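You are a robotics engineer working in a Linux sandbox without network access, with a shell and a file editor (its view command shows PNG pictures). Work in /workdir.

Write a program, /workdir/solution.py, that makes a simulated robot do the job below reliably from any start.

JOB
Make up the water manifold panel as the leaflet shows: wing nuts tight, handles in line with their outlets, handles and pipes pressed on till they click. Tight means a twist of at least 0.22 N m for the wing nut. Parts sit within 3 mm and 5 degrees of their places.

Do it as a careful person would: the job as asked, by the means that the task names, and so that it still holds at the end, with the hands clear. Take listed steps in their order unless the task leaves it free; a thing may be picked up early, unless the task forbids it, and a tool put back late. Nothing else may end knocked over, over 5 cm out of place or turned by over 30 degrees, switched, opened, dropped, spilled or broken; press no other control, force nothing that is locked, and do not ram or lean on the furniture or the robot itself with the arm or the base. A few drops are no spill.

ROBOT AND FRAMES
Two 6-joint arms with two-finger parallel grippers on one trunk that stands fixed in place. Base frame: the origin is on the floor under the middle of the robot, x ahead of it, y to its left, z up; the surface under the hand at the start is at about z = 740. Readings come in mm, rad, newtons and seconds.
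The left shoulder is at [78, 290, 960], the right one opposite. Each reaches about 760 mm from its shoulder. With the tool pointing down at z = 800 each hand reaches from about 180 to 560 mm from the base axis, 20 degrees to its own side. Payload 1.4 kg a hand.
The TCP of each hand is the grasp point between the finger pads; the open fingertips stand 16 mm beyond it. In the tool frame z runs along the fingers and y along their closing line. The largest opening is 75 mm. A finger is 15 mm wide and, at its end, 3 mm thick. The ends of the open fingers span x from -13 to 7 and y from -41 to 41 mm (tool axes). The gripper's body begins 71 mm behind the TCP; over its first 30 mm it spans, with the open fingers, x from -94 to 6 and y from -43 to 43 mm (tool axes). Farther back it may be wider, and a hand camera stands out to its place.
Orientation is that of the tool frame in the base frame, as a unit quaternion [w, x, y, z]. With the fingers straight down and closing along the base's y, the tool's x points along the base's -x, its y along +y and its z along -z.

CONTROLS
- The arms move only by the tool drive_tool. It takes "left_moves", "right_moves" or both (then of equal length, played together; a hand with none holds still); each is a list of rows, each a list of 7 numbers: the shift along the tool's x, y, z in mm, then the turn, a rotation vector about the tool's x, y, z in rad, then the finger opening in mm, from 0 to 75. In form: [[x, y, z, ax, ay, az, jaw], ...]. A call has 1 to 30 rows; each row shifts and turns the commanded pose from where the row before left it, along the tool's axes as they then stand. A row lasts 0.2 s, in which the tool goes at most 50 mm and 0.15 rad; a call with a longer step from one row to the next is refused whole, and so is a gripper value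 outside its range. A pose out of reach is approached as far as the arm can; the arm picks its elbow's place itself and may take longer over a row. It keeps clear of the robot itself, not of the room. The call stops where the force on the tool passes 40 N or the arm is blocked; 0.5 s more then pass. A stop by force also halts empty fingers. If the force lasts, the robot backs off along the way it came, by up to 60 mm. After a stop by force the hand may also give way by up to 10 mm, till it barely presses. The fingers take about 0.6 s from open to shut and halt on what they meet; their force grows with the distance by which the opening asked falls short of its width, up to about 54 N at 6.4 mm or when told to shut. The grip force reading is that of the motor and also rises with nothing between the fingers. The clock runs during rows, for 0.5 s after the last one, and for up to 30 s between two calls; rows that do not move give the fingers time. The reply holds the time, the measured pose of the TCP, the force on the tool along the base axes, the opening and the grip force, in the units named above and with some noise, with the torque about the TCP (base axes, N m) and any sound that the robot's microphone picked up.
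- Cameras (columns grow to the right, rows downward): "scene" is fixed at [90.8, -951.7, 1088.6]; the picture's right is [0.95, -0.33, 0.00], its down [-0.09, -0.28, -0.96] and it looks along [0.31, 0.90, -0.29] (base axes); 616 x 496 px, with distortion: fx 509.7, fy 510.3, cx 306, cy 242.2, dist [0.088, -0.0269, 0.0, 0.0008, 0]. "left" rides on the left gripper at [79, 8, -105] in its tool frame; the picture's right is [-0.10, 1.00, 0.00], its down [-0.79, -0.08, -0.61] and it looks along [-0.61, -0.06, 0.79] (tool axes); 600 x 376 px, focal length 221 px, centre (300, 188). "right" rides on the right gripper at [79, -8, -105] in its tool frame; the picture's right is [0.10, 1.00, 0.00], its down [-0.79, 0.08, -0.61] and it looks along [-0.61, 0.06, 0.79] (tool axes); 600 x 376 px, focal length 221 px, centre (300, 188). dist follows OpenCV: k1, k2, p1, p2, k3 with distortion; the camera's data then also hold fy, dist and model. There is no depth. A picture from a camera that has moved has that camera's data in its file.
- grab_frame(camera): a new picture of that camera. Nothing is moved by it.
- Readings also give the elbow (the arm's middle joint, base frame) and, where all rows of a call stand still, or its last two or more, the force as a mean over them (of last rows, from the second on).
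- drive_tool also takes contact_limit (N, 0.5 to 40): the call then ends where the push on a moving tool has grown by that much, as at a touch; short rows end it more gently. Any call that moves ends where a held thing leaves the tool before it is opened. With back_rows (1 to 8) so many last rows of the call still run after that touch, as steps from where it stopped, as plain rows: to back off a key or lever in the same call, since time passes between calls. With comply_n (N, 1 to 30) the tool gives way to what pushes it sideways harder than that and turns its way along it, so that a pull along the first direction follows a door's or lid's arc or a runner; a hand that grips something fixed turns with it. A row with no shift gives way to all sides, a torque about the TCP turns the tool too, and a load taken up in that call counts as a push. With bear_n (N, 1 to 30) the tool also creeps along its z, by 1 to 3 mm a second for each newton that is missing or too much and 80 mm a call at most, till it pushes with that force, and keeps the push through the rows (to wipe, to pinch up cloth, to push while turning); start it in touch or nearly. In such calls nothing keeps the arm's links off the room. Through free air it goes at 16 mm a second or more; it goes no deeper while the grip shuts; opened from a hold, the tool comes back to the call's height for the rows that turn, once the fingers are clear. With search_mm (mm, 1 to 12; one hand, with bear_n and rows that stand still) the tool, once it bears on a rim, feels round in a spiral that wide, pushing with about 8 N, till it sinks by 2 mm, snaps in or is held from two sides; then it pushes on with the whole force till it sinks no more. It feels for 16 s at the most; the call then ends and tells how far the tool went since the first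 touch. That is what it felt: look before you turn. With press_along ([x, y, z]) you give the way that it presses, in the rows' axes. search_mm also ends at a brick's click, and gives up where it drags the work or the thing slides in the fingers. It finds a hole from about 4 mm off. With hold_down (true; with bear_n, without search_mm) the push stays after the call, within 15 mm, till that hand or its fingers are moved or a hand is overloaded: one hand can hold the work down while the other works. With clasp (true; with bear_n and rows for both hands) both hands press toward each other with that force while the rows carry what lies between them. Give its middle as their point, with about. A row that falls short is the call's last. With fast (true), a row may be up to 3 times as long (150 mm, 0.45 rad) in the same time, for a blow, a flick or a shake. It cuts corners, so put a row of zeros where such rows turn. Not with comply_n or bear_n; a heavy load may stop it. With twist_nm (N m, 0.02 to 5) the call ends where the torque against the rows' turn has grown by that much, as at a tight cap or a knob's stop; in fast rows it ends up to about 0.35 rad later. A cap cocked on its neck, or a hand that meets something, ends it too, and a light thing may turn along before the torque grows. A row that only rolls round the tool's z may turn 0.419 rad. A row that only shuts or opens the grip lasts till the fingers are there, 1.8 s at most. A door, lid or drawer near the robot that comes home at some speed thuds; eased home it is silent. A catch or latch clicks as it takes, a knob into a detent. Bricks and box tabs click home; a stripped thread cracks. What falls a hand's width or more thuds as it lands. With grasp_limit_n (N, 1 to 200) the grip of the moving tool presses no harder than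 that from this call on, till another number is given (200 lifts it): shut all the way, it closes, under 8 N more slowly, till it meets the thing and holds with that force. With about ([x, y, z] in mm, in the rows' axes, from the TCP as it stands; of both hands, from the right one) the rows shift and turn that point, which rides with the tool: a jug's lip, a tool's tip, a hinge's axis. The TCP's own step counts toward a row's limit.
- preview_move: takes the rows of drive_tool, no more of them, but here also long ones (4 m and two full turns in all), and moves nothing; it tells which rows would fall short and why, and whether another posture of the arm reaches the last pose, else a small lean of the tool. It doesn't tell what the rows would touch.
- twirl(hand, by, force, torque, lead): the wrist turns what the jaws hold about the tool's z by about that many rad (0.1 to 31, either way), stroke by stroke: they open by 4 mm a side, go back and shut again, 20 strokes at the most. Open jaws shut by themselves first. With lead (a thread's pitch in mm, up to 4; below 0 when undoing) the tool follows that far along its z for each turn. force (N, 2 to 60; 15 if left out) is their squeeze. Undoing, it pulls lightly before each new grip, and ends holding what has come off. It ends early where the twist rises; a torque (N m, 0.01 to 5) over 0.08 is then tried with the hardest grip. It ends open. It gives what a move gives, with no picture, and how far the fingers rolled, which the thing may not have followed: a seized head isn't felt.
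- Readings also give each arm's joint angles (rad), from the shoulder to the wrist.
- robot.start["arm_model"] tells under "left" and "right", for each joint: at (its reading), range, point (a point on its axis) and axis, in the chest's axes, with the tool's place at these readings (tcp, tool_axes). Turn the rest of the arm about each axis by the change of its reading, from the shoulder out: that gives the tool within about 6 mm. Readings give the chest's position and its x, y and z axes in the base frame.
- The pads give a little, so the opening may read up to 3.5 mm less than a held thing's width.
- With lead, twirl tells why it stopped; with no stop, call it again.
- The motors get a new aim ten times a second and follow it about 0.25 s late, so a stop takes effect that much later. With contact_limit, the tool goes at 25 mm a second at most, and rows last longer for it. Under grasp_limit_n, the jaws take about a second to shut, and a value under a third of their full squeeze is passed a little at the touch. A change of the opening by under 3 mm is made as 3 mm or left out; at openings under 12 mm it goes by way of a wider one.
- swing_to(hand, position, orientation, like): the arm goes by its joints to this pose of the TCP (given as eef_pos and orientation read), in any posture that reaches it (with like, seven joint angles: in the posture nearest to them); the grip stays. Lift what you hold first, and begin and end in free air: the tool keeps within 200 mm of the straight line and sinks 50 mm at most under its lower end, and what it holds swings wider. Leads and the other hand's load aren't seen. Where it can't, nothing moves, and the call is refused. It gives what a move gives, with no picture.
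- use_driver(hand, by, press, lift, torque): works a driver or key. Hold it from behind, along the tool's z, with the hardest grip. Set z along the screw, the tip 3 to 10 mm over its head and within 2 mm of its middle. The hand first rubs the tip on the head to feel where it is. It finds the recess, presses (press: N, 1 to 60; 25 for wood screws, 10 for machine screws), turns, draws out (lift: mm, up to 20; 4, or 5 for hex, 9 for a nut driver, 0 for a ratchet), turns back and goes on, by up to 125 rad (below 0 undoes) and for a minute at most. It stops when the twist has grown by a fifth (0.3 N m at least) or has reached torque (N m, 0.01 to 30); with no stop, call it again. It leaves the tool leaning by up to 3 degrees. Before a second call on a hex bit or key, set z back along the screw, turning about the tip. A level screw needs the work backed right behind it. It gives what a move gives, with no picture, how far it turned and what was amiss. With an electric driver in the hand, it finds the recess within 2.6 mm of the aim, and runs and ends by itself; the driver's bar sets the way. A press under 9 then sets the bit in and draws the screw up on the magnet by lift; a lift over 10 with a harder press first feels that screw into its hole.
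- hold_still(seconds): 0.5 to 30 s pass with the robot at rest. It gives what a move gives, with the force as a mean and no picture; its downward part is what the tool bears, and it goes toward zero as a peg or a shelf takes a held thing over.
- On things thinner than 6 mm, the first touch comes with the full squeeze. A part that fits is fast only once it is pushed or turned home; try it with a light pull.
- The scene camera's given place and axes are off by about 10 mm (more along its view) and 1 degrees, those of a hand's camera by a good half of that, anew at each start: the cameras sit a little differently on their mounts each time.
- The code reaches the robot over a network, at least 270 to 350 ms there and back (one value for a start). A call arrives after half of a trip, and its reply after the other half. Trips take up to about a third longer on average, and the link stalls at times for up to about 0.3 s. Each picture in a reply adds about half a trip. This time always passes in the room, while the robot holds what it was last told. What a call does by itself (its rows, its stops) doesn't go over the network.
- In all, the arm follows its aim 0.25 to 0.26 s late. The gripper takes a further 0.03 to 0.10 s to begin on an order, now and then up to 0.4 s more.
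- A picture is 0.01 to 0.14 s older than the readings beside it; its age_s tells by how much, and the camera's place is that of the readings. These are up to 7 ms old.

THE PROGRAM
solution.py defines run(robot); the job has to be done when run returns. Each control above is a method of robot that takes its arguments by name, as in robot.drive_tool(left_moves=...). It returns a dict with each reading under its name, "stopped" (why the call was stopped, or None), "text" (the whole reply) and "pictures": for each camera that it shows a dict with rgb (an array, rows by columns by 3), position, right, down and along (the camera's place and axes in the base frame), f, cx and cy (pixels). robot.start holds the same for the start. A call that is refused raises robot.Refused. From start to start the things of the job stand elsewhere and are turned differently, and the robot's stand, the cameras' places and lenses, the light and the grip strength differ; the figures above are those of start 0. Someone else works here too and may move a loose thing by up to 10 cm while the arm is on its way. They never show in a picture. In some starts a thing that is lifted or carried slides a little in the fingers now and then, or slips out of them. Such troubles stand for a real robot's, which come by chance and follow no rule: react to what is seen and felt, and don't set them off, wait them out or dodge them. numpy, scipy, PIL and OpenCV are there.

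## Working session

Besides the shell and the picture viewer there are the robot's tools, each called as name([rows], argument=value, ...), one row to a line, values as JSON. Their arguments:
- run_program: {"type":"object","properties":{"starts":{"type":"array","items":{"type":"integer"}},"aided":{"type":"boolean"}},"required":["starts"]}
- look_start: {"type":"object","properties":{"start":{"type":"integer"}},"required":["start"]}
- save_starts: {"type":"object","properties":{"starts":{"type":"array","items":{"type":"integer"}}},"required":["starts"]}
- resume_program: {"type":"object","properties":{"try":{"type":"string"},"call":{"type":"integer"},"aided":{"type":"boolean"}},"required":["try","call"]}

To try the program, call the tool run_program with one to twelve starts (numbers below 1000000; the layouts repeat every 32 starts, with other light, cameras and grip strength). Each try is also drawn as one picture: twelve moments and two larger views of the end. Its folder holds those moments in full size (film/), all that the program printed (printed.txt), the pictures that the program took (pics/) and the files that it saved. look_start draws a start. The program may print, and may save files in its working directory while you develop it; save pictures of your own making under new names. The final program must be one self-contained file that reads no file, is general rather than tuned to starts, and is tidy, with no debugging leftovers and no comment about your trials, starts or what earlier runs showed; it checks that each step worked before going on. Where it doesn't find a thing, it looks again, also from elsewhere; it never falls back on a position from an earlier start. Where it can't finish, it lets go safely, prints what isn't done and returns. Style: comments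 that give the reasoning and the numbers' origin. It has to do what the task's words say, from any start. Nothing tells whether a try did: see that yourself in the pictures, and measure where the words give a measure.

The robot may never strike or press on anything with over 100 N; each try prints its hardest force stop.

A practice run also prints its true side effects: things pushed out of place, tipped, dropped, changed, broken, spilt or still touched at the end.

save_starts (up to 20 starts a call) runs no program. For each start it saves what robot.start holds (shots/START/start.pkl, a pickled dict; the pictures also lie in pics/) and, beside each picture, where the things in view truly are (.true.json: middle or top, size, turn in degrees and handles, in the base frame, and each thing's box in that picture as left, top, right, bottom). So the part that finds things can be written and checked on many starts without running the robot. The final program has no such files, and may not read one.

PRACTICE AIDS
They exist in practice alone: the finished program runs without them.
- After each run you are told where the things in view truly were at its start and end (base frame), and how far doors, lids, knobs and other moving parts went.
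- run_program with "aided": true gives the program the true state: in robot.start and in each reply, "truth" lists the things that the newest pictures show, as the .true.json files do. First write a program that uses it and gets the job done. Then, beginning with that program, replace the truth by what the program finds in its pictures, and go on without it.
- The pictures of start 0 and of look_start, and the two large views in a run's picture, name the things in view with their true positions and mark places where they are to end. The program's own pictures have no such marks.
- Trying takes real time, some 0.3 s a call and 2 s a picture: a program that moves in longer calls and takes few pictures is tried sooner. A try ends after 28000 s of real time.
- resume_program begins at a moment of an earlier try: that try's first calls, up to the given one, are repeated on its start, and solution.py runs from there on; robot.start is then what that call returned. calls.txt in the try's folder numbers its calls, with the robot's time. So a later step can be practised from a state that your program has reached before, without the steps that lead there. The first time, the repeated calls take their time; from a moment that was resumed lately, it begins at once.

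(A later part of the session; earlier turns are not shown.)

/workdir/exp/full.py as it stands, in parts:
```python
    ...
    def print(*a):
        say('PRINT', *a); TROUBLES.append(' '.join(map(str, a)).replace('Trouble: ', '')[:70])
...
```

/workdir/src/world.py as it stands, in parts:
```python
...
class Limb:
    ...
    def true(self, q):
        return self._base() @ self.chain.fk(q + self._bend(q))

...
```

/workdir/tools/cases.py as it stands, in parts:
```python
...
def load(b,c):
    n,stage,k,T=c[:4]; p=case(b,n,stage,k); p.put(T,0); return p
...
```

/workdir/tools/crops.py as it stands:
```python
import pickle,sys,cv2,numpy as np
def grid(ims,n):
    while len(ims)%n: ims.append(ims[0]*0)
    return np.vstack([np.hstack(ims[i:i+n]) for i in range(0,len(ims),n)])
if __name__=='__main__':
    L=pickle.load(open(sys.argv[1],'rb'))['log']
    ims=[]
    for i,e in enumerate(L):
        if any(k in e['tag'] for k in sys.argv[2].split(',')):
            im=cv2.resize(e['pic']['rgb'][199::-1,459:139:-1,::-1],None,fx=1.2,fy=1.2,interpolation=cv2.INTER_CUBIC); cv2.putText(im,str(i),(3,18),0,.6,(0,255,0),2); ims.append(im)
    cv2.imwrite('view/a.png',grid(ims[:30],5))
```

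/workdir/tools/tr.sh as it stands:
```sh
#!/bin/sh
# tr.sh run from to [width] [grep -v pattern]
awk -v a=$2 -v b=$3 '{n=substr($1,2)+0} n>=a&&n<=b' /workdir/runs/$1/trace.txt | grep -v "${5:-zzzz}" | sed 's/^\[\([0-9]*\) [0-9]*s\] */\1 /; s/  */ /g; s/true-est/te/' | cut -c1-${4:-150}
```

```bash
cd /workdir; sed -n 1,75p src/job.py; grep -n "STEP\|PRINT\|ROUTE\|SHOVE" runs/032_start3/trace.txt | cut -c1-190 | tail -50
```

```text
# ---------------------------------------------------------------- the job

def seat_at(x, y, z):
    return pose(None, [x, y, z])


class Job(Hands):
    """The leaflet's steps. A part counts as fitted, and gets its seat, only once a picture shows it there."""
    SIDE = {RED: 1, BLUE: -1}   # each manifold's outlets rest on the strip of its colour
    THREAD_Z = 58               # a nut slips this low over the stud's plain tip, by the pictures
    SNUG_Z = BAR_Z + 12.8       # and meets the bar here
    NUT_CLEAR = 50              # the opening that leaves 6 mm beside the wings' tips
    # By how much a part may seem to be off its seat: across and in height in mm, tilt and turn in degrees.
    # They leave room for my own errors within the job's 3 mm and 5 degrees; a nut is only on its way there.
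    LIMITS = {'manifold': (2.3, 1.2, 1.8, 2), 'bar': (2, 1.3, 2.3, 4), 'nut': (2, 4.5, 10, 181)}
    TWIST = 0.58                # N m as read: the job's 0.22, up to 0.15 of the wrist's friction, and 0.2 to be sure

    def free(self, seats, part):
        """Those of the seats on which no other part of its kind is."""
        taken = [carry(inv(self.panel.T), other.middle[None])[0] for other in self.parts
                 if other.kind is part.kind and other is not part and other.local is not None]
        return [seat for seat in seats if all(np.linalg.norm((seat[:3, 3] - p)[:2]) > 15 for p in taken)]

    def check(self, part, seat, glance=True):
        """Demands that the part lies on its seat; unless the last glance shows that clearly, it is looked at from two more sides."""
        def right():
            off, *angles = self.miss(part, seat)
            return np.less([np.linalg.norm(off[:2]), abs(off[2]), *np.abs(angles)], self.LIMITS[part.name.split()[1]]).all()

        part.seat = None
        if not glance or part.misses or not right():
            part.loosen(part.doubt(0.03, 0.03, 1, 1))
            for view in self.inspect(part.middle, 30 + part.shape.radius / 2, watch=part):
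                self.expect(part, view)
        if part.misses or not right():
            raise Trouble('the %s is not right on its seat' % part.name)
        part.seat = seat

    def check_again(self, part):
        self.check(part, part.seat, False)

    def unclamped(self):
        """The fitted manifolds and bars that nothing holds down yet, so that a knock may unseat them."""
        bars, nuts = ([part for part in parts if part.seat is not None] for parts in (self.bars, self.nuts))
        manifolds = [part for part in self.manifolds[RED] + self.manifolds[BLUE] if part.seat is not None and not bars]
        return manifolds + [bar for bar in bars if all(nut.seat[1, 3] * bar.seat[1, 3] < 0 for nut in nuts)]

    def set_aside(self, part):
        places = self.stops(part)
        route = self.route(part, moved(places, 0.5 * UP), 30, 3 * (places[:, 2, 2] < 0.9))
        stop = inv(self.tray.T) @ [route.target, route.settled]
        self.take(route)
        self.set_down(route.arm, *stop)

    def clear_way(self):
        """Moves small parts aside that lie on the panel, or so near it that they would be hard to reach once it is built up."""
        built = [Ghost(self.manifolds[colour][0].shape, seat_at(side * SEAT_X, 0, SEAT_Z), self.panel) for colour, side in self.SIDE.items()]
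        built += [Ghost(self.nuts[0].shape, seat_at(0, y, self.THREAD_Z), self.panel) for y in (STUD_Y, -STUD_Y)]
        manifolds = self.manifolds[RED] + self.manifolds[BLUE]

        def pick_cost(part, but=(), more=()):
            return min(cost for arm in self.arms for cost, _ in picks(
                arm, self.relief(arm.other.parked, but, more), self.relief(arm.other.parked, [part, *but], more), part))

        for part in self.loose():
            outside = (abs(carry(inv(self.panel.T), part.middle[None])[0, :2]) - [130, 135]).max()
            if part not in manifolds and outside < 80:
                self.review(part)
                now = pick_cost(part)
                if now >= NEVER and pick_cost(part, manifolds) < NEVER:   # it is free once the manifold beside it has gone
                    continue
                if outside < 0 or pick_cost(part, manifolds, built) > min(now + 3, 6):
                    self.set_aside(part)
1:[0 13s] STEP <lambda> tray
151:[205 505s] STEP fit_manifold hot manifold
152:[205 516s] ROUTE blue handle [ 239. -261.  763.] tilt 1 cost 0.9 right w 16.0 d 7 lean [1. 0.] goal 4 [277. -56. 755.] 4s
162:[226 560s] ROUTE hot manifold [ 446. -456.  779.] tilt 0 cost 1.1 right w 20.3 d 8 lean [10. 10.] goal 0 [ 430. -233.  797.] 1s
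182:[259 637s] STEP fit_manifold cold manifold
183:[259 640s] ROUTE cold manifold [437. -10. 780.] tilt 1 cost 2.1 right w 30.4 d 8 lean [10. 10.] goal 0 [ 370. -234.  797.] 1s
203:[291 721s] STEP fit_bar clamp bar
204:[291 722s] ROUTE clamp bar [332.  96. 760.] tilt 1 cost 2.5 right w 16 d 11.0 lean [1. 0.] goal 1 [ 402. -325.  812.] 1s
233:[339 826s] STEP fit_bar clamp bar
234:[339 827s] ROUTE clamp bar [ 345. -565.  760.] tilt 1 cost 2.3 right w 16 d 11.0 lean [1. 0.] goal 0 [ 398. -141.  812.] 1s
267:[394 960s] PRINT Trouble: the clamp bar is not right on its seat
268:[394 960s] STEP fit_bar clamp bar
269:[395 963s] ROUTE clamp bar [ 398. -142.  819.] tilt 7 cost 2.4 right w 16 d 11.0 lean [7. 0.] goal 0 [ 399. -141.  812.] 1s
307:[454 1105s] STEP fit_nut wing nut
308:[454 1109s] ROUTE wing nut [ 463. -541.  762.] tilt 89 cost 17.2 right w 13.0 d 13.5 lean [24. 20.] goal None [329.  84. 762.] 4s
319:[476 1156s] ROUTE wing nut [335.  78. 762.] tilt 89 cost 8.3 right w 37.6 d 10.5 lean [29. 60.] goal 5 [ 398. -141.  830.] 3s
380:[678 1770s] STEP fit_nut wing nut
381:[678 1774s] ROUTE wing nut [265. 129. 762.] tilt 89 cost 15.1 right w 13.0 d 13.5 lean [10. 10.] goal None [374.  -8. 762.] 4s
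392:[700 1818s] ROUTE wing nut [367.  -2. 762.] tilt 90 cost 8.3 right w 37.6 d 10.5 lean [30. 60.] goal 9 [ 402. -324.  830.] 3s
463:[913 2424s] STEP fit_handle red handle
464:[913 2425s] ROUTE red handle [ 295. -445.  763.] tilt 2 cost 0.8 right w 16.0 d 7 lean [2. 0.] goal 0 [ 468. -282.  811.] 1s
486:[948 2503s] STEP fit_handle red handle
487:[948 2504s] ROUTE red handle [ 288. -538.  763.] tilt 0 cost 0.9 right w 16.0 d 7 lean [0. 0.] goal 0 [ 467. -232.  811.] 1s
510:[984 2597s] STEP fit_handle red handle
629:[1104 2884s] PRINT Trouble: I do not find a red handle
630:[1104 2884s] STEP fit_handle blue handle
631:[1104 2885s] ROUTE blue handle [276. -56. 763.] tilt 1 cost 0.8 right w 16.0 d 7 lean [1. 0.] goal 0 [ 333. -283.  811.] 1s
654:[1140 2993s] STEP fit_handle blue handle
655:[1140 2994s] ROUTE blue handle [266.  55. 763.] tilt 1 cost 1.0 right w 16.0 d 7 lean [1. 0.] goal 0 [ 332. -233.  811.] 1s
680:[1178 3107s] STEP fit_handle blue handle
681:[1178 3108s] ROUTE blue handle [284.  10. 763.] tilt 1 cost 0.8 right w 16.0 d 7 lean [1. 0.] goal 0 [ 331. -183.  811.] 1s
705:[1215 3213s] STEP fit_handle red handle
819:[1331 3483s] PRINT Trouble: I do not find a red handle
820:[1331 3484s] STEP fit_handle red handle
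935:[1452 3773s] PRINT Trouble: I do not find a red handle
936:[1452 3773s] STEP fit_handle red handle
1053:[1574 4060s] PRINT Trouble: I do not find a red handle
1054:[1574 4060s] STEP fit_handle red handle
1169:[1691 4346s] PRINT Trouble: I find no way to grip the red handle and put it in place
1170:[1691 4347s] STEP fit_handle red handle
1174:[1700 4365s] ROUTE red handle [ 329. -644.  749.] tilt 0 cost 19.3 right w 40.0 d 12 lean [1. 0.] goal None [315.  -4. 755.] 5s
1185:[1712 4390s] PRINT Trouble: the grip on the red handle reads 17.5 mm
1186:[1712 4391s] STEP fit_handle red handle
1305:[1887 4778s] PRINT Trouble: I do not find a red handle
1306:[1887 4778s] STEP park 
1307:[1888 4779s] STEP park 
1308:[1890 4782s] PRINT Not done: 3 x red pipe not fitted, 3 x blue pipe not fitted, 1 x red handle not fitted
1309:[1890 4783s] PRINT calls 1890 secs 4783 cpu 1144
```

```bash
cd /workdir; sh tools/tr.sh 032_start3 1660 1740 170 | head -60; python3 - <<'E'
import json,glob
for f in sorted(glob.glob('/workdir/shots/3/pics/*scene*.true.json')):
    for t in json.load(open(f))['things']: print(t['name'],t['centre'],t.get('yaw'),t.get('tilt'))
E
```

```text
1665 look 312 l 
1665 search red handle [ 307. -634. 774.] -> [ 308. -622. 778.] tilt 65 0.15
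1665 search red handle [ 459. -502. 761.] -> [ 455. -525. 763.] tilt 87 0.08
1665 search red handle [ 413. -583. 851.] -> [ 389. -582. 778.] tilt 106 0.06
1671 look 313 r 
1671 search red handle [ 323. -634. 774.] -> [ 328. -644. 748.] tilt 0 0.24
1671 search red handle [ 459. -502. 761.] -> [ 460. -519. 762.] tilt 180 0.09
1671 search red handle [ 469. -574. 851.] -> [ 468. -574. 785.] tilt 94 0.00
1677 look 314 l pan 0.90 
1677 search red handle [ 323. -634. 774.] -> [ 327. -647. 750.] tilt 140 0.24
1677 search red handle [ 459. -502. 761.] -> [ 456. -523. 763.] tilt 87 0.09
1677 search red handle [ 469. -574. 851.] -> [ 450. -576. 770.] tilt 49 0.08
1683 look 315 r 
1683 search red handle [ 319. -634. 774.] -> [ 328. -642. 749.] tilt 0 0.35
1683 search red handle [ 469. -574. 851.] -> [ 484. -595. 791.] tilt 64 0.13
1683 search red handle [ 620. -654. 747.] -> [ 628. -612. 748.] tilt 180 0.03
1687 look 316 r pan 0.99 
1691 look 317 r pan 0.98 
1691 search red handle [ 328. -642. 749.] -> [ 328. -644. 748.] tilt 0 0.48
1691 PRINT Trouble: I find no way to grip the red handle and put it in place
1691 STEP fit_handle red handle
1696 look 318 r 
1700 look 319 r pan 0.91 
1700 search red handle [ 328. -644. 748.] -> [ 329. -644. 749.] tilt 0 0.51
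1700 ROUTE red handle [ 329. -644. 749.] tilt 0 cost 19.3 right w 40.0 d 12 lean [1. 0.] goal None [315. -4. 755.] 5s
1704 look 320 r redhan 0.98 te [0.9 0.6 0.4] yaw 11 tilt 0
1704 search red handle [ 329. -643. 749.] -> [ 329. -643. 749.] tilt 87 0.27
1704 search red handle [ 329. -643. 749.] -> [ 329. -643. 749.] tilt 0 0.24
1705 settle r [ 0.5 1.5 1.5 0.1 -0.4 0.1] lead [ -1. 9. -12. 5. 6. 1.]
1707 look 321 r redhan 0.91 te [0.8 0.7 0.4] yaw 11 tilt 0
1708 settle r [ 1.5 0.7 2.4 0.3 -0.7 -0.2] lead [ 1. 6. -3. -0. 14. -2.]
1709 settle r [-0.4 0.8 -1.7 -0.1 -0.1 0. ] lead [ -0. 3. -13. 13. 1. 1.]
1710 settle r [-0.1 -1.6 0.6 -0.1 -0.2 -0.2] lead [ 3. 0. 2. 2. 2. -1.]
1711 settle r [ 0.5 -1.4 0.9 -0.2 -0.1 0.1] lead [ 0. -1. 7. -3. -1. 2.]
1712 grip [ 0.5 -1.4 0.9 -0.2 -0.1 0.1] 17.5
1712 PRINT Trouble: the grip on the red handle reads 17.5 mm
1712 STEP fit_handle red handle
1718 settle r [-0.7 -1. -0.5 -0.3 0.2 0.1] lead [-0. -1. -0. -4. -2. 1.]
1723 look 322 r pan 0.68 redhan 0.05 te [ 1.9 2.3 11.2] yaw 53 tilt 90
1727 look 323 r pan 0.79 redhan 0.04 
1731 look 324 r pan 0.75 redhan 0.20 
1731 search red handle [315. -6. 763.] -> [322. 6. 763.] tilt 87 0.32
1731 search red handle [321. -1. 761.] -> [322. 7. 763.] tilt 87 0.32
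1731 search red handle [ 483. -189. 808.] -> [ 476. -171. 822.] tilt 40 0.06
1731 search red handle [ 543. -211. 761.] -> [ 542. -221. 766.] tilt 156 0.06
1735 look 325 r pan 0.85 
1735 search red handle [317. -2. 761.] -> [321. 6. 763.] tilt 87 0.26
1735 search red handle [ 482. -189. 808.] -> [ 476. -171. 833.] tilt 87 0.04
1735 search red handle [ 543. -211. 761.] -> [ 535. -225. 771.] tilt 54 0.04
manifold panel [393.0, -240.0, 796.0] -90.0 0
hot manifold [434.0, -463.0, 779.0] 180.0 0
clamp bar [331.0, -570.0, 760.0] 0.0 0
cold manifold [434.0, -18.0, 779.0] 0.0 0
clamp bar [332.0, 90.0, 760.0] 0.0 0
wing nut [449.0, -549.0, 761.0] -22.0 90
red valve handle [274.0, -543.0, 763.0] 109.0 0
red pipe stub [518.0, -585.0, 799.0] -90.0 0
red valve handle [283.0, -450.0, 763.0] 157.0 0
red pipe stub [458.0, -585.0, 799.0] -90.0 0
red valve handle [308.0, -649.0, 749.0] 101.0 0
red pipe stub [398.0, -585.0, 799.0] -90.0 0
wing nut [266.0, 123.0, 761.0] -127.0 90
blue valve handle [232.0, -264.0, 763.0] 41.0 0
blue pipe stub [519.0, 105.0, 799.0] -90.0 0
blue valve handle [282.0, 5.0, 763.0] -162.0 0
```

```bash
cd /workdir; ls runs/032_start3 | head -40; ls runs/032_start3/pics | wc -l; ls shots/3/pics
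```

```text
calls.txt
film
film.png
log.pkl
mark_01.pkl
mark_02.pkl
mark_03.pkl
mark_04.pkl
mark_05.pkl
mark_06.pkl
mark_07.pkl
mark_08.pkl
mark_09.pkl
mark_10.pkl
mark_11.pkl
mark_12.pkl
pics
printed.txt
solution.py
trace.txt
726
000_left.json
000_left.png
000_left.true.json
000_right.json
000_right.png
000_right.true.json
000_scene.json
000_scene.png
000_scene.true.json
```

```bash
cd /workdir; export OMP_NUM_THREADS=1; python3 tools/lg.py 032_start3 "[313,315,317,319,320,321,322,323,324]" "z=1,crop=(0,0,600,376),n=3,dots=False"
```

```text
(no output)
```

View /workdir/view/a.png

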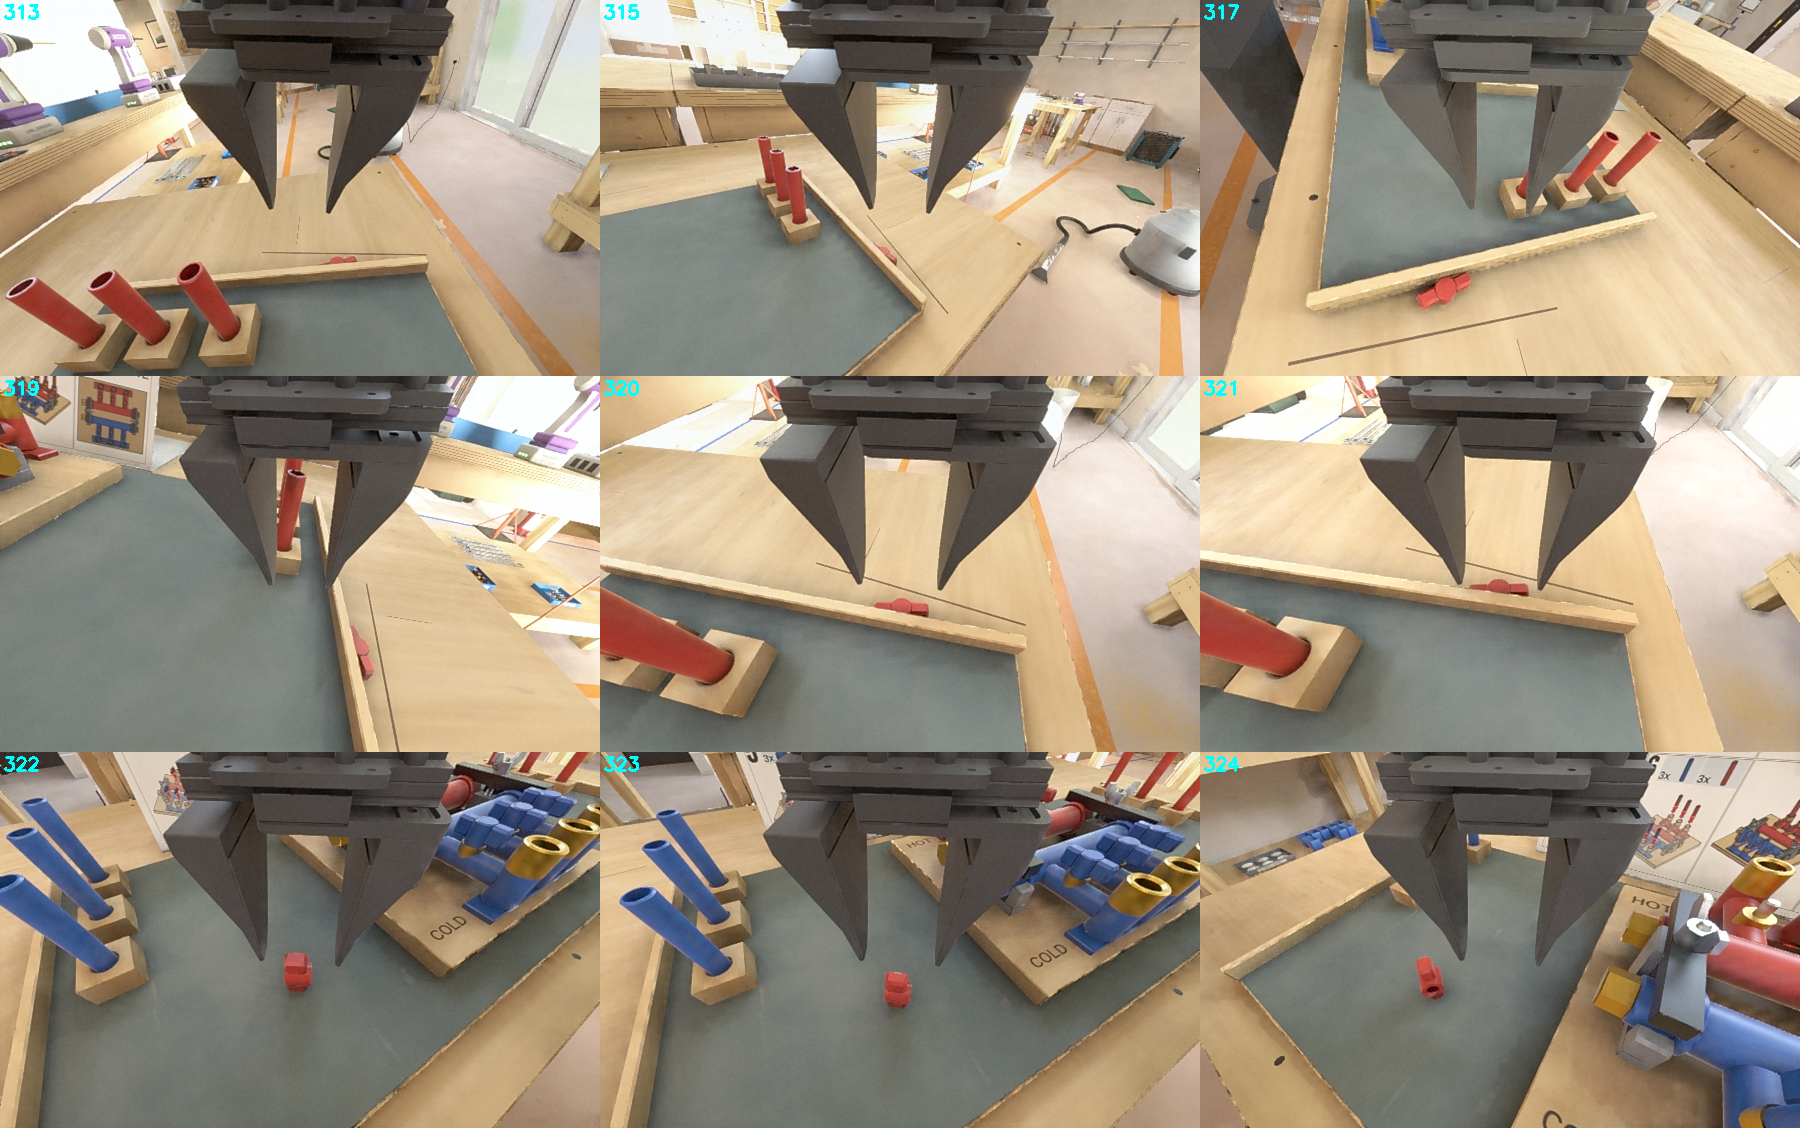

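```bash
cd /workdir; cat src/plan.py
```

```text
# ---------------------------------------------------------------- grips and routes

X, Y, Z = np.eye(3)
NEVER = 1e3   # the cost of what cannot be done


def round_about(axis, first, angles):
    return [spin(axis, a) @ first for a in np.radians(angles)]


class Kind:
    """A sort of part: its shape, how it can lie, what turns leave it the same, and how it can be held.

    A pinch is a point of the part, the closing lines through it, its width there, how far
    beyond the TCP that point may lie, and a cost that grows as the hold gets less sure.
    grips[i, k] is the tool's pose in the part's axes: the i-th way to hold it, in its k-th like copy.
    least is the share of its edges that a search must match; grey parts match other things more easily.
    A rest is a tilt in degrees at which it lies on a plane; it comes to an odd one only by a fall."""
    CLEAR = 5   # mm between each open finger and the part

    def __init__(self, name, shape, rests, same, pinches, least=0.35, mass=0.0, topples=False, odd_rests=()):
        self.name, self.shape, self.least, self.mass, self.topples = name, shape, least, mass, topples
        self.small = shape.radius < 30
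        self.rests, self.odd_rests = ([self.resting(spin(X, np.radians(a))) for a in tilts] for tilts in (rests, odd_rests))
        self.same = np.array([pose(R, shape.middle * Z - R @ (shape.middle * Z)) for R in same])
        self.pattern = Pattern(shape)
        grips = []
        for point, lines, width, depths, cost in pinches:
            for y in lines:
                for z in round_about(y, unit(np.cross(y, np.cross(y, Z)) if abs(y[2]) < 0.9 else X), range(0, 360, 10)):
                    R = np.array([np.cross(y, z), y, z]).T
                    # The pad's middle lies 2 mm to the fingers' wide side; near their tips it holds less well.
                    grips += [(pose(R, point - R @ [-2 + max(d - 10, 0) / 2, 0, d]), width, d, cost + max(d - 6, 0) ** 2 / 40) for d in depths]
        T, width, depth, cost = map(np.array, zip(*grips))
        fits = shape.depth(carry(T, skin(width)), 1).max(1) < 0.8
        for way in (0, 8, 16, 28):
            fits[fits] = shape.depth(carry(backed(T[fits], way), skin(width[fits] + 2 * self.CLEAR)), 3).max(1) < -2
        self.grips, self.width, self.depth, self.cost = self.same @ T[fits, None], width[fits], depth[fits], cost[fits]
        self.opening, self.by_tips = self.width + 2 * self.CLEAR, self.small & (self.width > 30)

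    def risk(self, way, lying, T, exposed=False):
        """What it costs more to pinch a part by its tips: near the bench's edge, or where it lies on its side.

        There it may roll on its hub, though seldom under a hand that leans less than 30 degrees."""
        rolls = 25 * (lean_of(T) - 0.52).clip(0) * (abs(lying[..., 2, 2]) < 0.7)
        return self.by_tips[way] * (rolls + exposed * (3 + 10 * lean_of(T) + 3 * self.cost[way]))

    def suits(self, way, opening):
        """Whether the opening reads as it should: the pads give by up to 3.5 mm, and tips that sit askew add up to 3."""
        return -4 < opening - self.width[way] < 0.5 + 1.5 * self.by_tips[way]

    def distrust(self, way):
        """A grip has failed: from now on it and those like it cost more."""
        alike = (self.grips[:, :, :3, 2] @ self.grips[way, 0, :3, 2] > 0.9).any(1)
        self.cost += 2 * (alike & (self.width == self.width[way]) & (self.depth >= self.depth[way]))

    def resting(self, R):
        """The pose in which the part, turned so, touches a plane with its middle over the origin."""
        return pose(R, np.r_[-(R @ self.shape.middle)[:2], -(self.shape.corners @ R[2]).min()])


def manifold_kind(colour):
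    side = 1 if colour == RED else -1
    # The middle branch lies under the centre of mass; the body offers room between the branches.
    pinches = [(np.array([side * x, 0, 0]), round_about(X, k * Y, range(-30, 31, 10)), 20.3, (8,), 0) for x in (33, 41) for k in (1, -1)]
    pinches += [(np.array([0, y, 0]), round_about(Y, k * X, range(-30, 31, 10)), 30.4, (8,), 0.6) for y in (25, -25) for k in (1, -1)]
    return Kind('hot manifold' if colour == RED else 'cold manifold', manifold_shape(colour), (0,), [np.eye(3)], pinches, 0.4, 0.3)


def bar_kind():
    pinches = [(np.array([x, 0, z]), [Y], 16, depths, abs(x) / 60 + cost) for x in (-45, -36, -26, 0, 26, 36, 45) for z in (3.5, 8.5)
               for depths, cost in (((8, 11), 0), ((12.5,), 3))]
    pinches += [(np.array([x, 0, 6]), [Z], 12, (8, 11, 12.5), abs(x) / 60) for x in (-42, -24, 0, 24, 42)]
    same = [spin(Z, a) @ spin(X, b) for a in (0, np.pi) for b in (0, np.pi)]
    return Kind('clamp bar', bar_shape(), (0, 90), same, pinches, 0.48, topples=True)


def nut_kind():
    # The wings' tips slope, so the very ends of the fingers are good for turning it but hardly for lifting it.
    pinches = [(np.array([0, 0, 6.5]), [Y], 14.8, (8, 11), 0), (np.array([0, 0, 13.5]), [X], 37.6, (8, 10.5), 0.3),
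               (np.array([0, 0, 14.5]), [X], 37.6, (12.5,), 7), (np.array([0, 0, 5.5]), [Z, -Z], 13, (13.5,), 0)]
    return Kind('wing nut', nut_shape(), (0, 90, 180), [np.eye(3), spin(Z, np.pi)], pinches, 0.5, odd_rests=(121,))


def handle_kind(colour):
    pinches = [(np.array([0, 0, 10]), [Y], 16, (7, 10, 12), 0), (np.array([0, 0, 10]), [X], 40, (7, 10, 12), 0.1),
               (np.array([0, 0, 8.5]), [Z, -Z], 18.4, (10,), 0.1)]
    return Kind('red handle' if colour == RED else 'blue handle', handle_shape(colour), (0, 87, 180),
                [np.eye(3), spin(Z, np.pi)], pinches)


def pipe_kind(colour):
    pinches = [(np.array([0, 0, 72]), [X], 16, (0, 9), 0)]
    same = [spin(Z, a) @ spin(X, b) for a in np.radians(range(0, 360, 15)) for b in (0, np.pi)]
    return Kind('red pipe' if colour == RED else 'blue pipe', pipe_shape(colour), (0, 90), same, pinches, 0.42)


def lean_of(T):
    return np.arccos(np.clip(-T[..., 2, 2], -1, 1))


def pose_costs(arm, relief, T, opening, rise):
    """What it costs to have the open hand at each of these poses, and to get to and from them."""
    shape, opening, T = T.shape[:-2], np.broadcast_to(opening, T.shape[:-2]).ravel(), T.reshape(-1, 4, 4)
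    lean, cost = lean_of(T), np.full(len(T), 2 * NEVER)
    # The gripper's body meets the bench at a lean of about 55 degrees; only higher up can it lean more.
    ok = np.nonzero(lean < np.minimum(0.95 + (T[:, 2, 3] - BOARD_Z).clip(0) / 150, 1.5))[0]
    room, slack = np.full((2, len(T)), 9.)
    for way in (lambda T: T, lambda T: backed(T, 35), lambda T: moved(T, rise * UP)):
        room[ok] = np.minimum(room[ok], arm.reaches(way(T[ok]), relief))
        ok = ok[room[ok] > 0.04]
    for way in (0, 14, 35):
        slack[ok] = np.minimum(slack[ok], relief.slack(backed(T[ok], way), opening[ok]))
        cost[ok] = NEVER + 0.55 - slack[ok]   # tells a search how near it has come
        ok = ok[slack[ok] > 0.55]
    blind = relief.hides((backed(T[ok], 15) @ arm.lens)[:, :3, 3], T[ok, :3, 3], 45, 2)
    # A closing line that slopes shoves the part with its lower finger.
    cost[ok] = (lean[ok] / 0.6) ** 2 + 1.2 / slack[ok] ** 2 + 0.08 / room[ok] + 3 * T[ok, 2, 1] ** 2 + 2 * blind
    return cost.reshape(shape)


def picks(arm, relief, bare, part):
    """For each way to hold the part: the cost and the pose of the best pick where it lies.

    bare is the relief without the part: on it, the jaws must be free to shut. In a tight place
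    the hand may stand somewhat askew or aside, as the shutting jaws square the part."""
    kind = part.kind
    way, copy = np.nonzero(arm.room(part.T @ kind.grips) > -0.3)
    way, copy = (index[lean_of(part.T @ kind.grips[way, copy]) < 1.6] for index in (way, copy))
    small = min(25 / kind.shape.radius, 1)
    # The usual turns, shifts and gap beside each finger. Met askew at its tips, a part would spin out.
    usuals = np.where(kind.by_tips[:, None], [0.06, 0.07, 0.06, 1.5, 3, 1, 4], [0.22, 0.07, 0.3 * small, 4, 3, 3, 4])
    off, tried = np.zeros((len(way), 7)), []
    for turn in range(12):
        pinch = pose(None, [-2, 0, 10])
        T = part.T @ kind.grips[way, copy] @ pinch @ poses(rot(off[:, :3]), off[:, 3:6]) @ inv(pinch)
        opening = np.minimum(kind.width[way] + 2 * (kind.CLEAR + off[:, 6]), 75)
        cost = pose_costs(arm, relief, T, opening, 30) + ((off / usuals[way]) ** 2).sum(1)
        for share in (0, 0.5):
            ok = np.nonzero(cost < NEVER)[0]
            cost[ok] += NEVER * (bare.slack(T[ok], kind.width[way[ok]] * (1 - share) + opening[ok] * share) < 0.2)
        tried.append((way, cost, T))
        least = cost.min(initial=3 * NEVER)
        if not len(way) or not turn and least < 2 or turn >= 3 and not 6 < least < NEVER + 15:   # good enough, or hopeless
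            break
        parents = np.repeat(np.argsort(cost)[:250], 14)
        way, copy, usual = way[parents], copy[parents], usuals[way[parents]]
        off = (off[parents] + DICE.normal(size=(len(way), 7)) * usual * max(0.7 ** (turn + 1), 0.3)).clip(-1.8 * usual, 1.8 * usual)
        off[:, 5] = np.maximum(off[:, 5], np.minimum(kind.depth[way] - 13, 0))   # the pads must still cover it
    way, cost, T = map(np.concatenate, zip(*tried))
    cost += kind.risk(way, part.T, T, part.exposed)
    best = [(2 * NEVER, None)] * len(kind.grips)
    for i in np.argsort(-cost):
        best[way[i]] = cost[i], T[i]
    return best


def eased(places, grips, kind):
    """The poses in which to let a part go so that it settles at these places.

    A small part rights itself from about 40 degrees, so up to 18 of a strong lean are saved.
    A bar that was taken up on its edge is let go 43 degrees from flat; it falls flat from 53."""
    T = places @ grips
    axis, tilt = unit(np.cross(UP, T[..., :3, 2]) + 1e-9), (lean_of(T) - 0.45).clip(0, 0.31) * kind.small
    if kind.topples:
        axis = places[..., :3, 0] * np.sign((places[..., :3, 0] * axis).sum(-1, keepdims=True))
        tilt = 0.75 * (abs(T[..., 2, 1] * places[..., 2, 2]) > 0.9)
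    R = rot((axis * tilt[..., None]).reshape(-1, 3)).reshape(T.shape[:-2] + (3, 3))
    middle = carry(places, kind.shape.middle[None])[..., 0, :]
    return poses(R, middle - np.einsum('...ij,...j->...i', R, middle) + (0.5 + 10 * tilt[..., None]) * UP) @ places


def shoves(arm, relief, bare):
    """The cost, first pose and shift of the best push of the shut fingers that takes a cornered part into the open.

    The part is what the relief has more than the bare one. I reckon that it goes straight, or 2 mm aside along a wall."""
    own = (relief.height > bare.height).astype('u1')
    floor = np.median(bare.height[own > 0])
    free = cv2.distanceTransform((abs(bare.height - floor) < 3).astype('u1'), cv2.DIST_L2, 3).ravel().clip(0, 25)
    walls = cv2.erode(bare.height, np.ones((5, 5))).ravel() > floor + 3
    rim = max(cv2.findContours(own, cv2.RETR_EXTERNAL, cv2.CHAIN_APPROX_NONE)[0], key=len)[:, 0, ::-1]
    dx, dy = (slope[tuple(rim.T)] for slope in np.gradient(cv2.GaussianBlur(own.astype('f4'), (0, 0), 2)))
    rim = rim + relief.CORNER

    def rate(place, slant, back, length, *attitude):
        k = (place * (len(rim) - 1)).astype(int)
        way = spin(UP, np.arctan2(dy, dx)[k] + slant)[..., 0]
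        gone = rim[::len(rim) // 40 + 1] + np.linspace(0, 1, 7)[:, None, None, None] * (way[:, :2] * length[:, None])[:, None]
        blocked, room = walls[bare.cells(gone)].sum(2), free[bare.cells(gone[::6])]
        far = np.linalg.norm(gone[::6].mean(2) - arm.chain.point[0, :2], axis=2)
        # About 360 mm out the hand can lean every way; from 540 on it has to lean so far that little is left to choose.
        before, after = room.min(2) + room.mean(2) - ((far - 360) / 35) ** 2 - ((far - 540).clip(0) / 12) ** 2
        tip, shift, R = np.c_[rim[k], 0 * k] - way * back[:, None], way * (back + length)[:, None], tool(*attitude)
        shares = np.linspace(0, 1, 7)
        tip[:, 2] = bare.top(tip + shares[:, None, None] * shift, 2).max(0) + 3.5
        T = poses(R, tip - R @ [1, 0, FINGER[0, 0]])
        cost = 3 * NEVER * ((blocked > blocked[0]).any(0) | (after < before + 3) | (tip[:, 2] > relief.top(rim[k], 3) - 4))
        for share in shares:
            ok = np.nonzero(cost < 2 * NEVER)[0]
            cost[ok] = np.maximum(cost[ok], pose_costs(arm, bare if share else relief, moved(T[ok], share * shift[ok]), 0, 30))
        return cost + (3 * slant ** 2 + back / 8 + length / 30 - (after - before) / 3) * (cost < NEVER), T, shift

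    # The rubber tips hold on a face while they push within about 35 degrees of square to it.
    low, high = np.array([(0, 1), (-0.6, 0.6), (5, 28), (12, 70), (-4, 4), (0, 0.95), (-4, 4)]).T
    trials = DICE.uniform(low, high, (20000, 7))
    for size in 0.4, 0.25, 0.15, 0.1, 0.06, 0.04, 0.02, 0.01:   # each young trial differs from its parent in some respects
        best = trials[np.argsort(rate(*trials.T)[0])[:120]]
        steps = DICE.normal(size=(2400, 7)) * (DICE.random((2400, 7)) < 0.4) * size * (high - low)
        trials = np.vstack([best, (np.repeat(best, 20, 0) + steps).clip(low, high)])
    return min(zip(*rate(*trials.T)), key=lambda shove: shove[0])


class Route:
    """The cheapest way of a part to one of its goals, set down and gripped anew as often as needed."""

    def __init__(self, part, picks, reliefs, goals, goal_costs, stops):
        kind, self.part, self.picks, self.reliefs = part.kind, part, picks, reliefs
        self.toll = 4 + 2 * max(part.stops - 2, 0)   # what a stop costs; it grows, so that no part goes round in circles
        self.places = {arm: np.broadcast_to(goals[:, None, None], (len(goals),) + kind.grips.shape) for arm in reliefs}
        self.then = {arm: goal_costs(arm, reliefs[arm], goals[:, None, None] @ kind.grips, kind.opening[:, None]) for arm in reliefs}
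        self.goals = len(goals)
        self._choose()
        if self.cost > 2 * self.toll and len(stops):
            self._add_stops(stops[:, None, None])
            self._choose()

    def _costs(self, arm, T):
        return pose_costs(arm, self.reliefs[arm], T, self.part.kind.opening[:, None], 30)

    def _add_stops(self, stops):
        kind, arms = self.part.kind, list(self.reliefs)
        drops = eased(stops, kind.grips, kind)
        risk = kind.risk(np.arange(len(kind.grips))[:, None], stops, stops @ kind.grips)
        up = np.array([(self._costs(arm, stops @ kind.grips) + risk).min(2) + kind.cost for arm in arms])
        down = np.array([self._costs(arm, drops @ kind.grips) + self.toll for arm in arms])
        onward = np.array([self.then[arm].min((0, 2)) for arm in arms])
        for _ in range(4):
            value = (up + onward[:, None]).min((0, 2))
            onward = np.minimum(onward, (down.min(3) + value[:, None]).min(1))
        self.stops = stops[:, 0, 0]
        for arm, costs in zip(arms, down):
            self.places[arm] = np.concatenate([self.places[arm], drops])
            self.then[arm] = np.concatenate([self.then[arm], costs + value[:, None, None]])

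    def _choose(self):
        kind = self.part.kind
        totals = {arm: [pick[0] for pick in self.picks[arm]] + kind.cost + self.then[arm].min((0, 2)) for arm in self.reliefs}
        self.arm = arm = min(totals, key=lambda arm: totals[arm].min())
        self.way, self.cost = totals[arm].argmin(), totals[arm].min()
        then = self.then[arm][:, self.way]
        place, copy = np.unravel_index(then.argmin(), then.shape)
        if self.cost >= NEVER:
            return
        self.pick = inv(self.part.T) @ self.picks[arm][self.way][1]
        # Of the like copies of the grip, one is the pick's as the part lies, and one suits the next place.
        self.grip = min(kind.grips[self.way], key=lambda G: np.dot(apart(G, self.pick), (1, 100)))
        self.hold = kind.grips[self.way, copy]
        self.goal = place if place < self.goals else None
        self.target = self.places[arm][place, self.way, copy]
        self.settled = self.target if place < self.goals else self.stops[place - self.goals]
```

```bash
cd /workdir; cat src/shapes.py src/space.py
```

```text
# ---------------------------------------------------------------- the parts
# All sizes are the parts' own, in mm, measured in close pictures of them.

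BENCH_Z = 740            # the surface under the hands, from the job's sheet
MAT_Z = BENCH_Z + 14     # the tray's mat
BOARD_Z = MAT_Z + 18     # the top of the panel's board
SEAT_X, SEAT_Z = 30, 25  # a seated manifold's axis, from the middle of the board's top
STUD_Y, STUD_TOP, BAR_Z = 92, 66, 40
BRANCHES = (-50, 0, 50)  # along the manifold
STEM_X, STEM_FOOT, STEM_TOP = 37, 14.4, 25.7   # from the manifold's axis
SOCKET_X, SOCKET_TOP, SOCKET_DEPTH = 78, 32, 20
PIPE_LENGTH = 90
RACK = [(x, 346) for x in (5, 65, 125)]   # the pipes' blocks, from the tray's middle, on either side


def panel_shape():
    """x points to the hot strip, y to the lettering; the origin is the middle of the board's top."""
    parts = [box(WOOD, -130, 130, -135, 135, -18, 0),
             box(RED, 95.4, 121, -75, 75, 0, 5.7), box(BLUE, -121, -95.4, -75, 75, 0, 5.7)]
    for s in (1, -1):
        ys = s * 84.2, s * 100.1
        parts += [box(GREY, -56, 56, *ys, 0, 10), box(GREY, -12, 12, s * 101, s * 107, 0, 47.5),
                  prism(GREY, 1, [(-14.2, 10), (14.2, 10), (14.2, 25), (12.5, 29), (-12.5, 29), (-14.2, 25)], *ys),
                  rod(STEEL, 2, (0, s * STUD_Y), 2.9, 29, STUD_TOP, sides=12)]
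        parts += [prism(GREY, 1, [(k * 46, 10), (k * 56, 10), (k * 56, 28.8), (k * 48, 28.8), (k * 46, 25)], *ys)
                  for k in (1, -1)]
    return Shape(parts)


def manifold_shape(colour):
    """In the panel's axes when seated; the origin is the middle of the body's axis."""
    side = 1 if colour == RED else -1
    parts = [rod(colour, 1, (0, 0), 15.2, -103.7, 103.7),
             rod(colour, 1, (0, 0), 18.9, 77, 82.4), rod(colour, 1, (0, 0), 18.9, -82.4, -77),
             rod(BRASS, 1, (0, 0), 13.3, 103.7, 122, sides=6, phase=0.5),
             rod(BRASS, 1, (0, 0), 12.6, -109.5, -103.7, sides=6, phase=0.5)]
    for y in BRANCHES:
        stem, socket = (side * STEM_X, y), (side * SOCKET_X, y)
        parts += [rod(colour, 0, (y, 0), 10.15, 0, socket[0]),
                  rod(colour, 2, socket, 12.1, -18.6, 11), rod(BRASS, 2, socket, 12.1, 11, SOCKET_TOP),
                  rod(HOLE, 2, socket, 8.8, SOCKET_TOP - 1, SOCKET_TOP + 0.05),
                  rod(BRASS, 2, stem, 9.2, 8, STEM_FOOT), rod(STEEL, 2, stem, 3.6, STEM_FOOT, STEM_TOP, sides=12)]
    return Shape(parts)


def handle_shape(colour):
    """The blades lie along x, 40 by 10 by 12 with all edges bevelled by 1.5; the origin is the mouth of the hub's hole."""
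    def ring(z, inset):
        half = [(x * k, y) for k in (1, -1) for x, y in [(20 - inset, 3.5 - 0.4 * inset), (18.5 - 0.4 * inset, 5 - inset)][::k]]
        return [(x * k, y * k, z) for k in (1, -1) for x, y in half]

    rings = ring(4, 1.5), ring(5.5, 0), ring(14.5, 0), ring(16, 1.5)
    return Shape([rod(colour, 2, (0, 0), 8, 0, 17.2), rod(HOLE, 2, (0, 0), 4.3, -0.05, 1, sides=12)]
                 + [Solid(colour, lower, upper) for lower, upper in zip(rings, rings[1:])])


def nut_shape():
    """The wings lie along x; the origin is the middle of the hub's underside."""
    wing = np.array([(6.8, 2.3), (12.1, 4), (18.9, 12.2), (18.5, 17), (17.3, 19.7), (12.3, 19.6), (6, 10)])
    return Shape([rod(STEEL, 2, (0, 0), 7.8, 0, 11, taper=0.89), rod(HOLE, 2, (0, 0), 3.35, -0.05, 11.05, sides=12)]
                 + [prism(STEEL, 1, wing * [k, 1], -1.6, 1.6) for k in (1, -1)])


def bar_shape():
    return Shape([box(BLACK, -52, 52, -8, 8, 0, 11.8), rod(HOLE, 2, (0, 0), 4, -0.05, 11.85, sides=12)])


def pipe_shape(colour):
    return Shape([rod(colour, 2, (0, 0), 8, 0, PIPE_LENGTH), rod(HOLE, 2, (0, 0), 6, PIPE_LENGTH - 1, PIPE_LENGTH + 0.05)])


def tray_shape():
    """The mat with its two end rims and the blocks that hold the pipes."""
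    parts = [box(MAT, -163, 163, -393.5, 393.5, -1.1, 0), box(WOOD, -163.2, 163.2, -400.8, 400.8, -14, -1.1)]
    for s in (1, -1):
        parts.append(box(WOOD, -163.2, 163.2, s * 393.2, s * 400.8, -1.1, 13.1))
        parts += [box(WOOD, x - 18, x + 18, s * y - 18, s * y + 18, 0, 20) for x, y in RACK]
    return Shape(parts)


def leaflet_shape():
    """The room kept clear for the leaflet, from its foot on the bench; it leans back by about 28 degrees."""
    return Shape([prism(NONE, 1, [(-4, 0), (135, 300), (220, 300), (220, 0)], -290, 290)])


def brink_shape():
    """A low wall that stands for the bench's front edge, in the tray's axes: nothing may be pushed past it."""
    return Shape([box(NONE, -400, -195, -600, 600, -14, -10)])


def stand_shape():
    """The plate that carries the arms, a little generous: it hides the bench's near edge."""
    return Shape([box(HAND, 0, 170, -500, 500, 850, 866)])


# A finger's sections: z, then its x from and to and its y from and to, y counted from the pad.
FINGER = np.array([[15.3, -3.6, 5.5, 0.4, 1.5], [13, -6.6, 6, 0.2, 1.8], [10, -9.7, 6.3, 0.1, 2.3], [0, -18, 5.8, 0.2, 4.1],
                   [-12, -28.6, 5.6, 0.6, 6.7], [-26, -40.7, 5.5, 1.5, 12.3], [-40, -55.5, 5.2, 1.7, 18.5]])
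ROOT = np.array([[-39, -56, 7, 0.7, 20], [-64, -96, 7, 1.5, 35]])   # likewise, a little generous


def jaws(sections, opening):
    parts = []
    for side in (1, -1):
        rings = [[(x, side * (y + opening / 2), z) for x, y in ((x0, y0), (x1, y0), (x1, y1), (x0, y1))]
                 for z, x0, x1, y0, y1 in sections]
        parts += [Solid(HAND, a, b) for a, b in zip(rings, rings[1:])]
    return parts


def fingers_shape(opening):
    return Shape(jaws(FINGER, opening))


def palm_shape(opening):
    """The fingers' roots, the gripper's body and the wrist: they only hide things."""
    return Shape(jaws(ROOT, opening) + [box(HAND, -96, 8, -66, 66, -72, -64), box(HAND, -96, 8, -45, 45, -104, -72),
                                        box(HAND, -135, -10, -36, 36, -220, -104)])


# ---------------------------------------------------------------- free space

def _hand_points():
    """Points on the hand's skin, the side to which the jaws move each, and the margin that each wants."""
    sections = np.vstack([FINGER, [-61, -92, 5, 2.7, 31]])
    rows = []
    for z in (15.5, 13, 10, 6, 2, -3, -8, -14, -20, -27, -34, -40, -47, -54, -61):
        x0, x1, y0, y1 = (np.interp(-z, -sections[:, 0], column) for column in sections.T[1:])
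        outline = [(x, y) for x in np.linspace(x0, x1, int((x1 - x0) / (7 - z / 8)) + 2) for y in (y0, y1)]
        outline += [(x0, y) for y in np.linspace(y0, y1, int((y1 - y0) / 12) + 2)[1:-1]]   # no valve stem may slip between
        rows += [(x, side * y, z, side) for x, y in outline for side in (1, -1)]
    rows += [(x, y, -71, 0) for x in np.linspace(-94, 6, 7) for y in np.linspace(-43, 43, 7) if abs(x + 44) > 40 or y % 43 == 0]
    rows += [(x, y, z, 0) for z in (-86, -101) for x in np.linspace(-94, 6, 6) for y in np.linspace(-46, 46, 6) if max(abs(x + 44), abs(y)) > 45]
    rows += [(x, y, -110, 0) for x in (18, 32, 46, 60) for y in (-9, 9)]   # the camera's stalk, and the camera
    rows += [(92 + x, y, -116 + z, 0) for x, z in ((-17, 0), (-9, 15), (9, 15), (17, 0), (5, -17)) for y in (-17, 0, 17)]
    rows += [(38 * np.cos(a) - 44, 38 * np.sin(a), z, 0) for z in (-120, -145, -170, -198) for a in np.arange(10) * np.pi / 5]   # its motor
    rows = np.array(rows, 'f4')
    # The hand is placed by its tips to about a millimetre, and turned to about three degrees.
    return rows[:, :3], rows[:, 3:] * np.array([0, 0.5, 0], 'f4'), (1 + np.hypot(rows[:, 0] - 1, rows[:, 2] - 15.5) / 17).clip(0, 10)


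SKIN, SKIN_OPENS, SKIN_MARGIN = _hand_points()


def skin(opening):
    return SKIN + SKIN_OPENS * np.asarray(opening, 'f4')[..., None, None]


class Relief:
    """The room as a map of heights on a 1 mm grid, as one arm has to mind it."""
    CORNER, SIZE = np.array([0, -850]), (950, 1500)
    STEPS = np.array([0, 1, 2, 4, 7, 11, 17, 24], 'f4')   # the map is also kept widened by so many mm
    STAND = 165, 862   # the front edge and the top of the plate that carries the arms, by preview_move

    def __init__(self, things, posts=()):
        height = self.height = np.full(self.SIZE, BENCH_Z, 'f4')
        height[:self.STAND[0], 350:1350] = self.STAND[1]
        for thing in things:
            for solid in thing.shape.solids * (not thing.rough):
                self._draw(solid, thing.T)
        for p in posts:   # the other arm's foot and hand
            self._draw(rod(NONE, 2, p[:2], 125, 0, 1400), np.eye(4))
        maps = [height]
        for r in range(int(self.STEPS[-1])):
            height = cv2.dilate(height, cv2.getStructuringElement(cv2.MORPH_RECT if r % 3 == 1 else cv2.MORPH_CROSS, (3, 3)))
            if r + 1 in self.STEPS:
                maps.append(height)
        self.maps = np.array(maps).reshape(len(maps), -1)

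    def _draw(self, solid, T):
        corners, normals = carry(T, solid.corners) - np.append(self.CORNER, 0), solid.normals @ T[:3, :3].T
        low, high = (np.clip(c[:2], 0, self.SIZE).astype(int) for c in (corners.min(0), corners.max(0) + 2))
        patch, up = self.height[low[0]:high[0], low[1]:high[1]], normals[:, 2] > 0.1
        if patch.size:
            hull = cv2.convexHull(np.rint((corners[:, :2] - low)[:, ::-1] * 8).astype('i4'))
            covered = cv2.fillConvexPoly(np.zeros(patch.shape, 'u1'), hull, 1, shift=3) > 0
            x, y = (np.arange(low[k], high[k]) + self.CORNER[k] - T[k, 3] for k in (0, 1))
            faces = [(d - n[0] * x[:, None] - n[1] * y) / n[2] for n, d in zip(normals[up], solid.offsets[up])]
            np.maximum(patch, np.min(faces, 0) + T[2, 3], out=patch, where=covered)

    def cells(self, p):
        i = np.rint(p[..., :2] - self.CORNER).astype('i4')
        return i[..., 0].clip(0, self.SIZE[0] - 1) * self.SIZE[1] + i[..., 1].clip(0, self.SIZE[1] - 1)

    def top(self, p, step=0):
        return self.maps[step][self.cells(p)]

    def gap(self, p, below=2):
        """About how far points are from what stands there; at rest a gap below counts double, as heights are surer."""
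        cells, gap = self.cells(p), -99
        for r, heights in zip(self.STEPS, self.maps):
            gap = np.maximum(gap, np.minimum(r + 0.5, below * (p[..., 2] - heights[cells])))
        return gap

    def slack(self, T, opening):
        """The hand's least gap at each of these poses, as a multiple of the margin that it wants."""
        T, slack = T.astype('f4'), np.zeros(len(T))
        opening = np.broadcast_to(opening, len(T))
        for i in range(0, len(T), 500):
            part = slice(i, i + 500)
            slack[part] = (self.gap(carry(T[part], skin(opening[part]))) / SKIN_MARGIN).min(1)
        return slack

    def hides(self, eyes, p, own=25, step=4):
        """Whether something stands between each eye and its point; so many mm at the point are its own."""
        way = (eyes - p)[:, None]
        shares = (np.arange(own, 200, 3)[:, None] / np.linalg.norm(way, axis=2, keepdims=True)).clip(0, 1)
        steps = eyes[:, None] - way * (1 - shares)
        return (self.top(steps, step) > steps[..., 2]).any(1)
```

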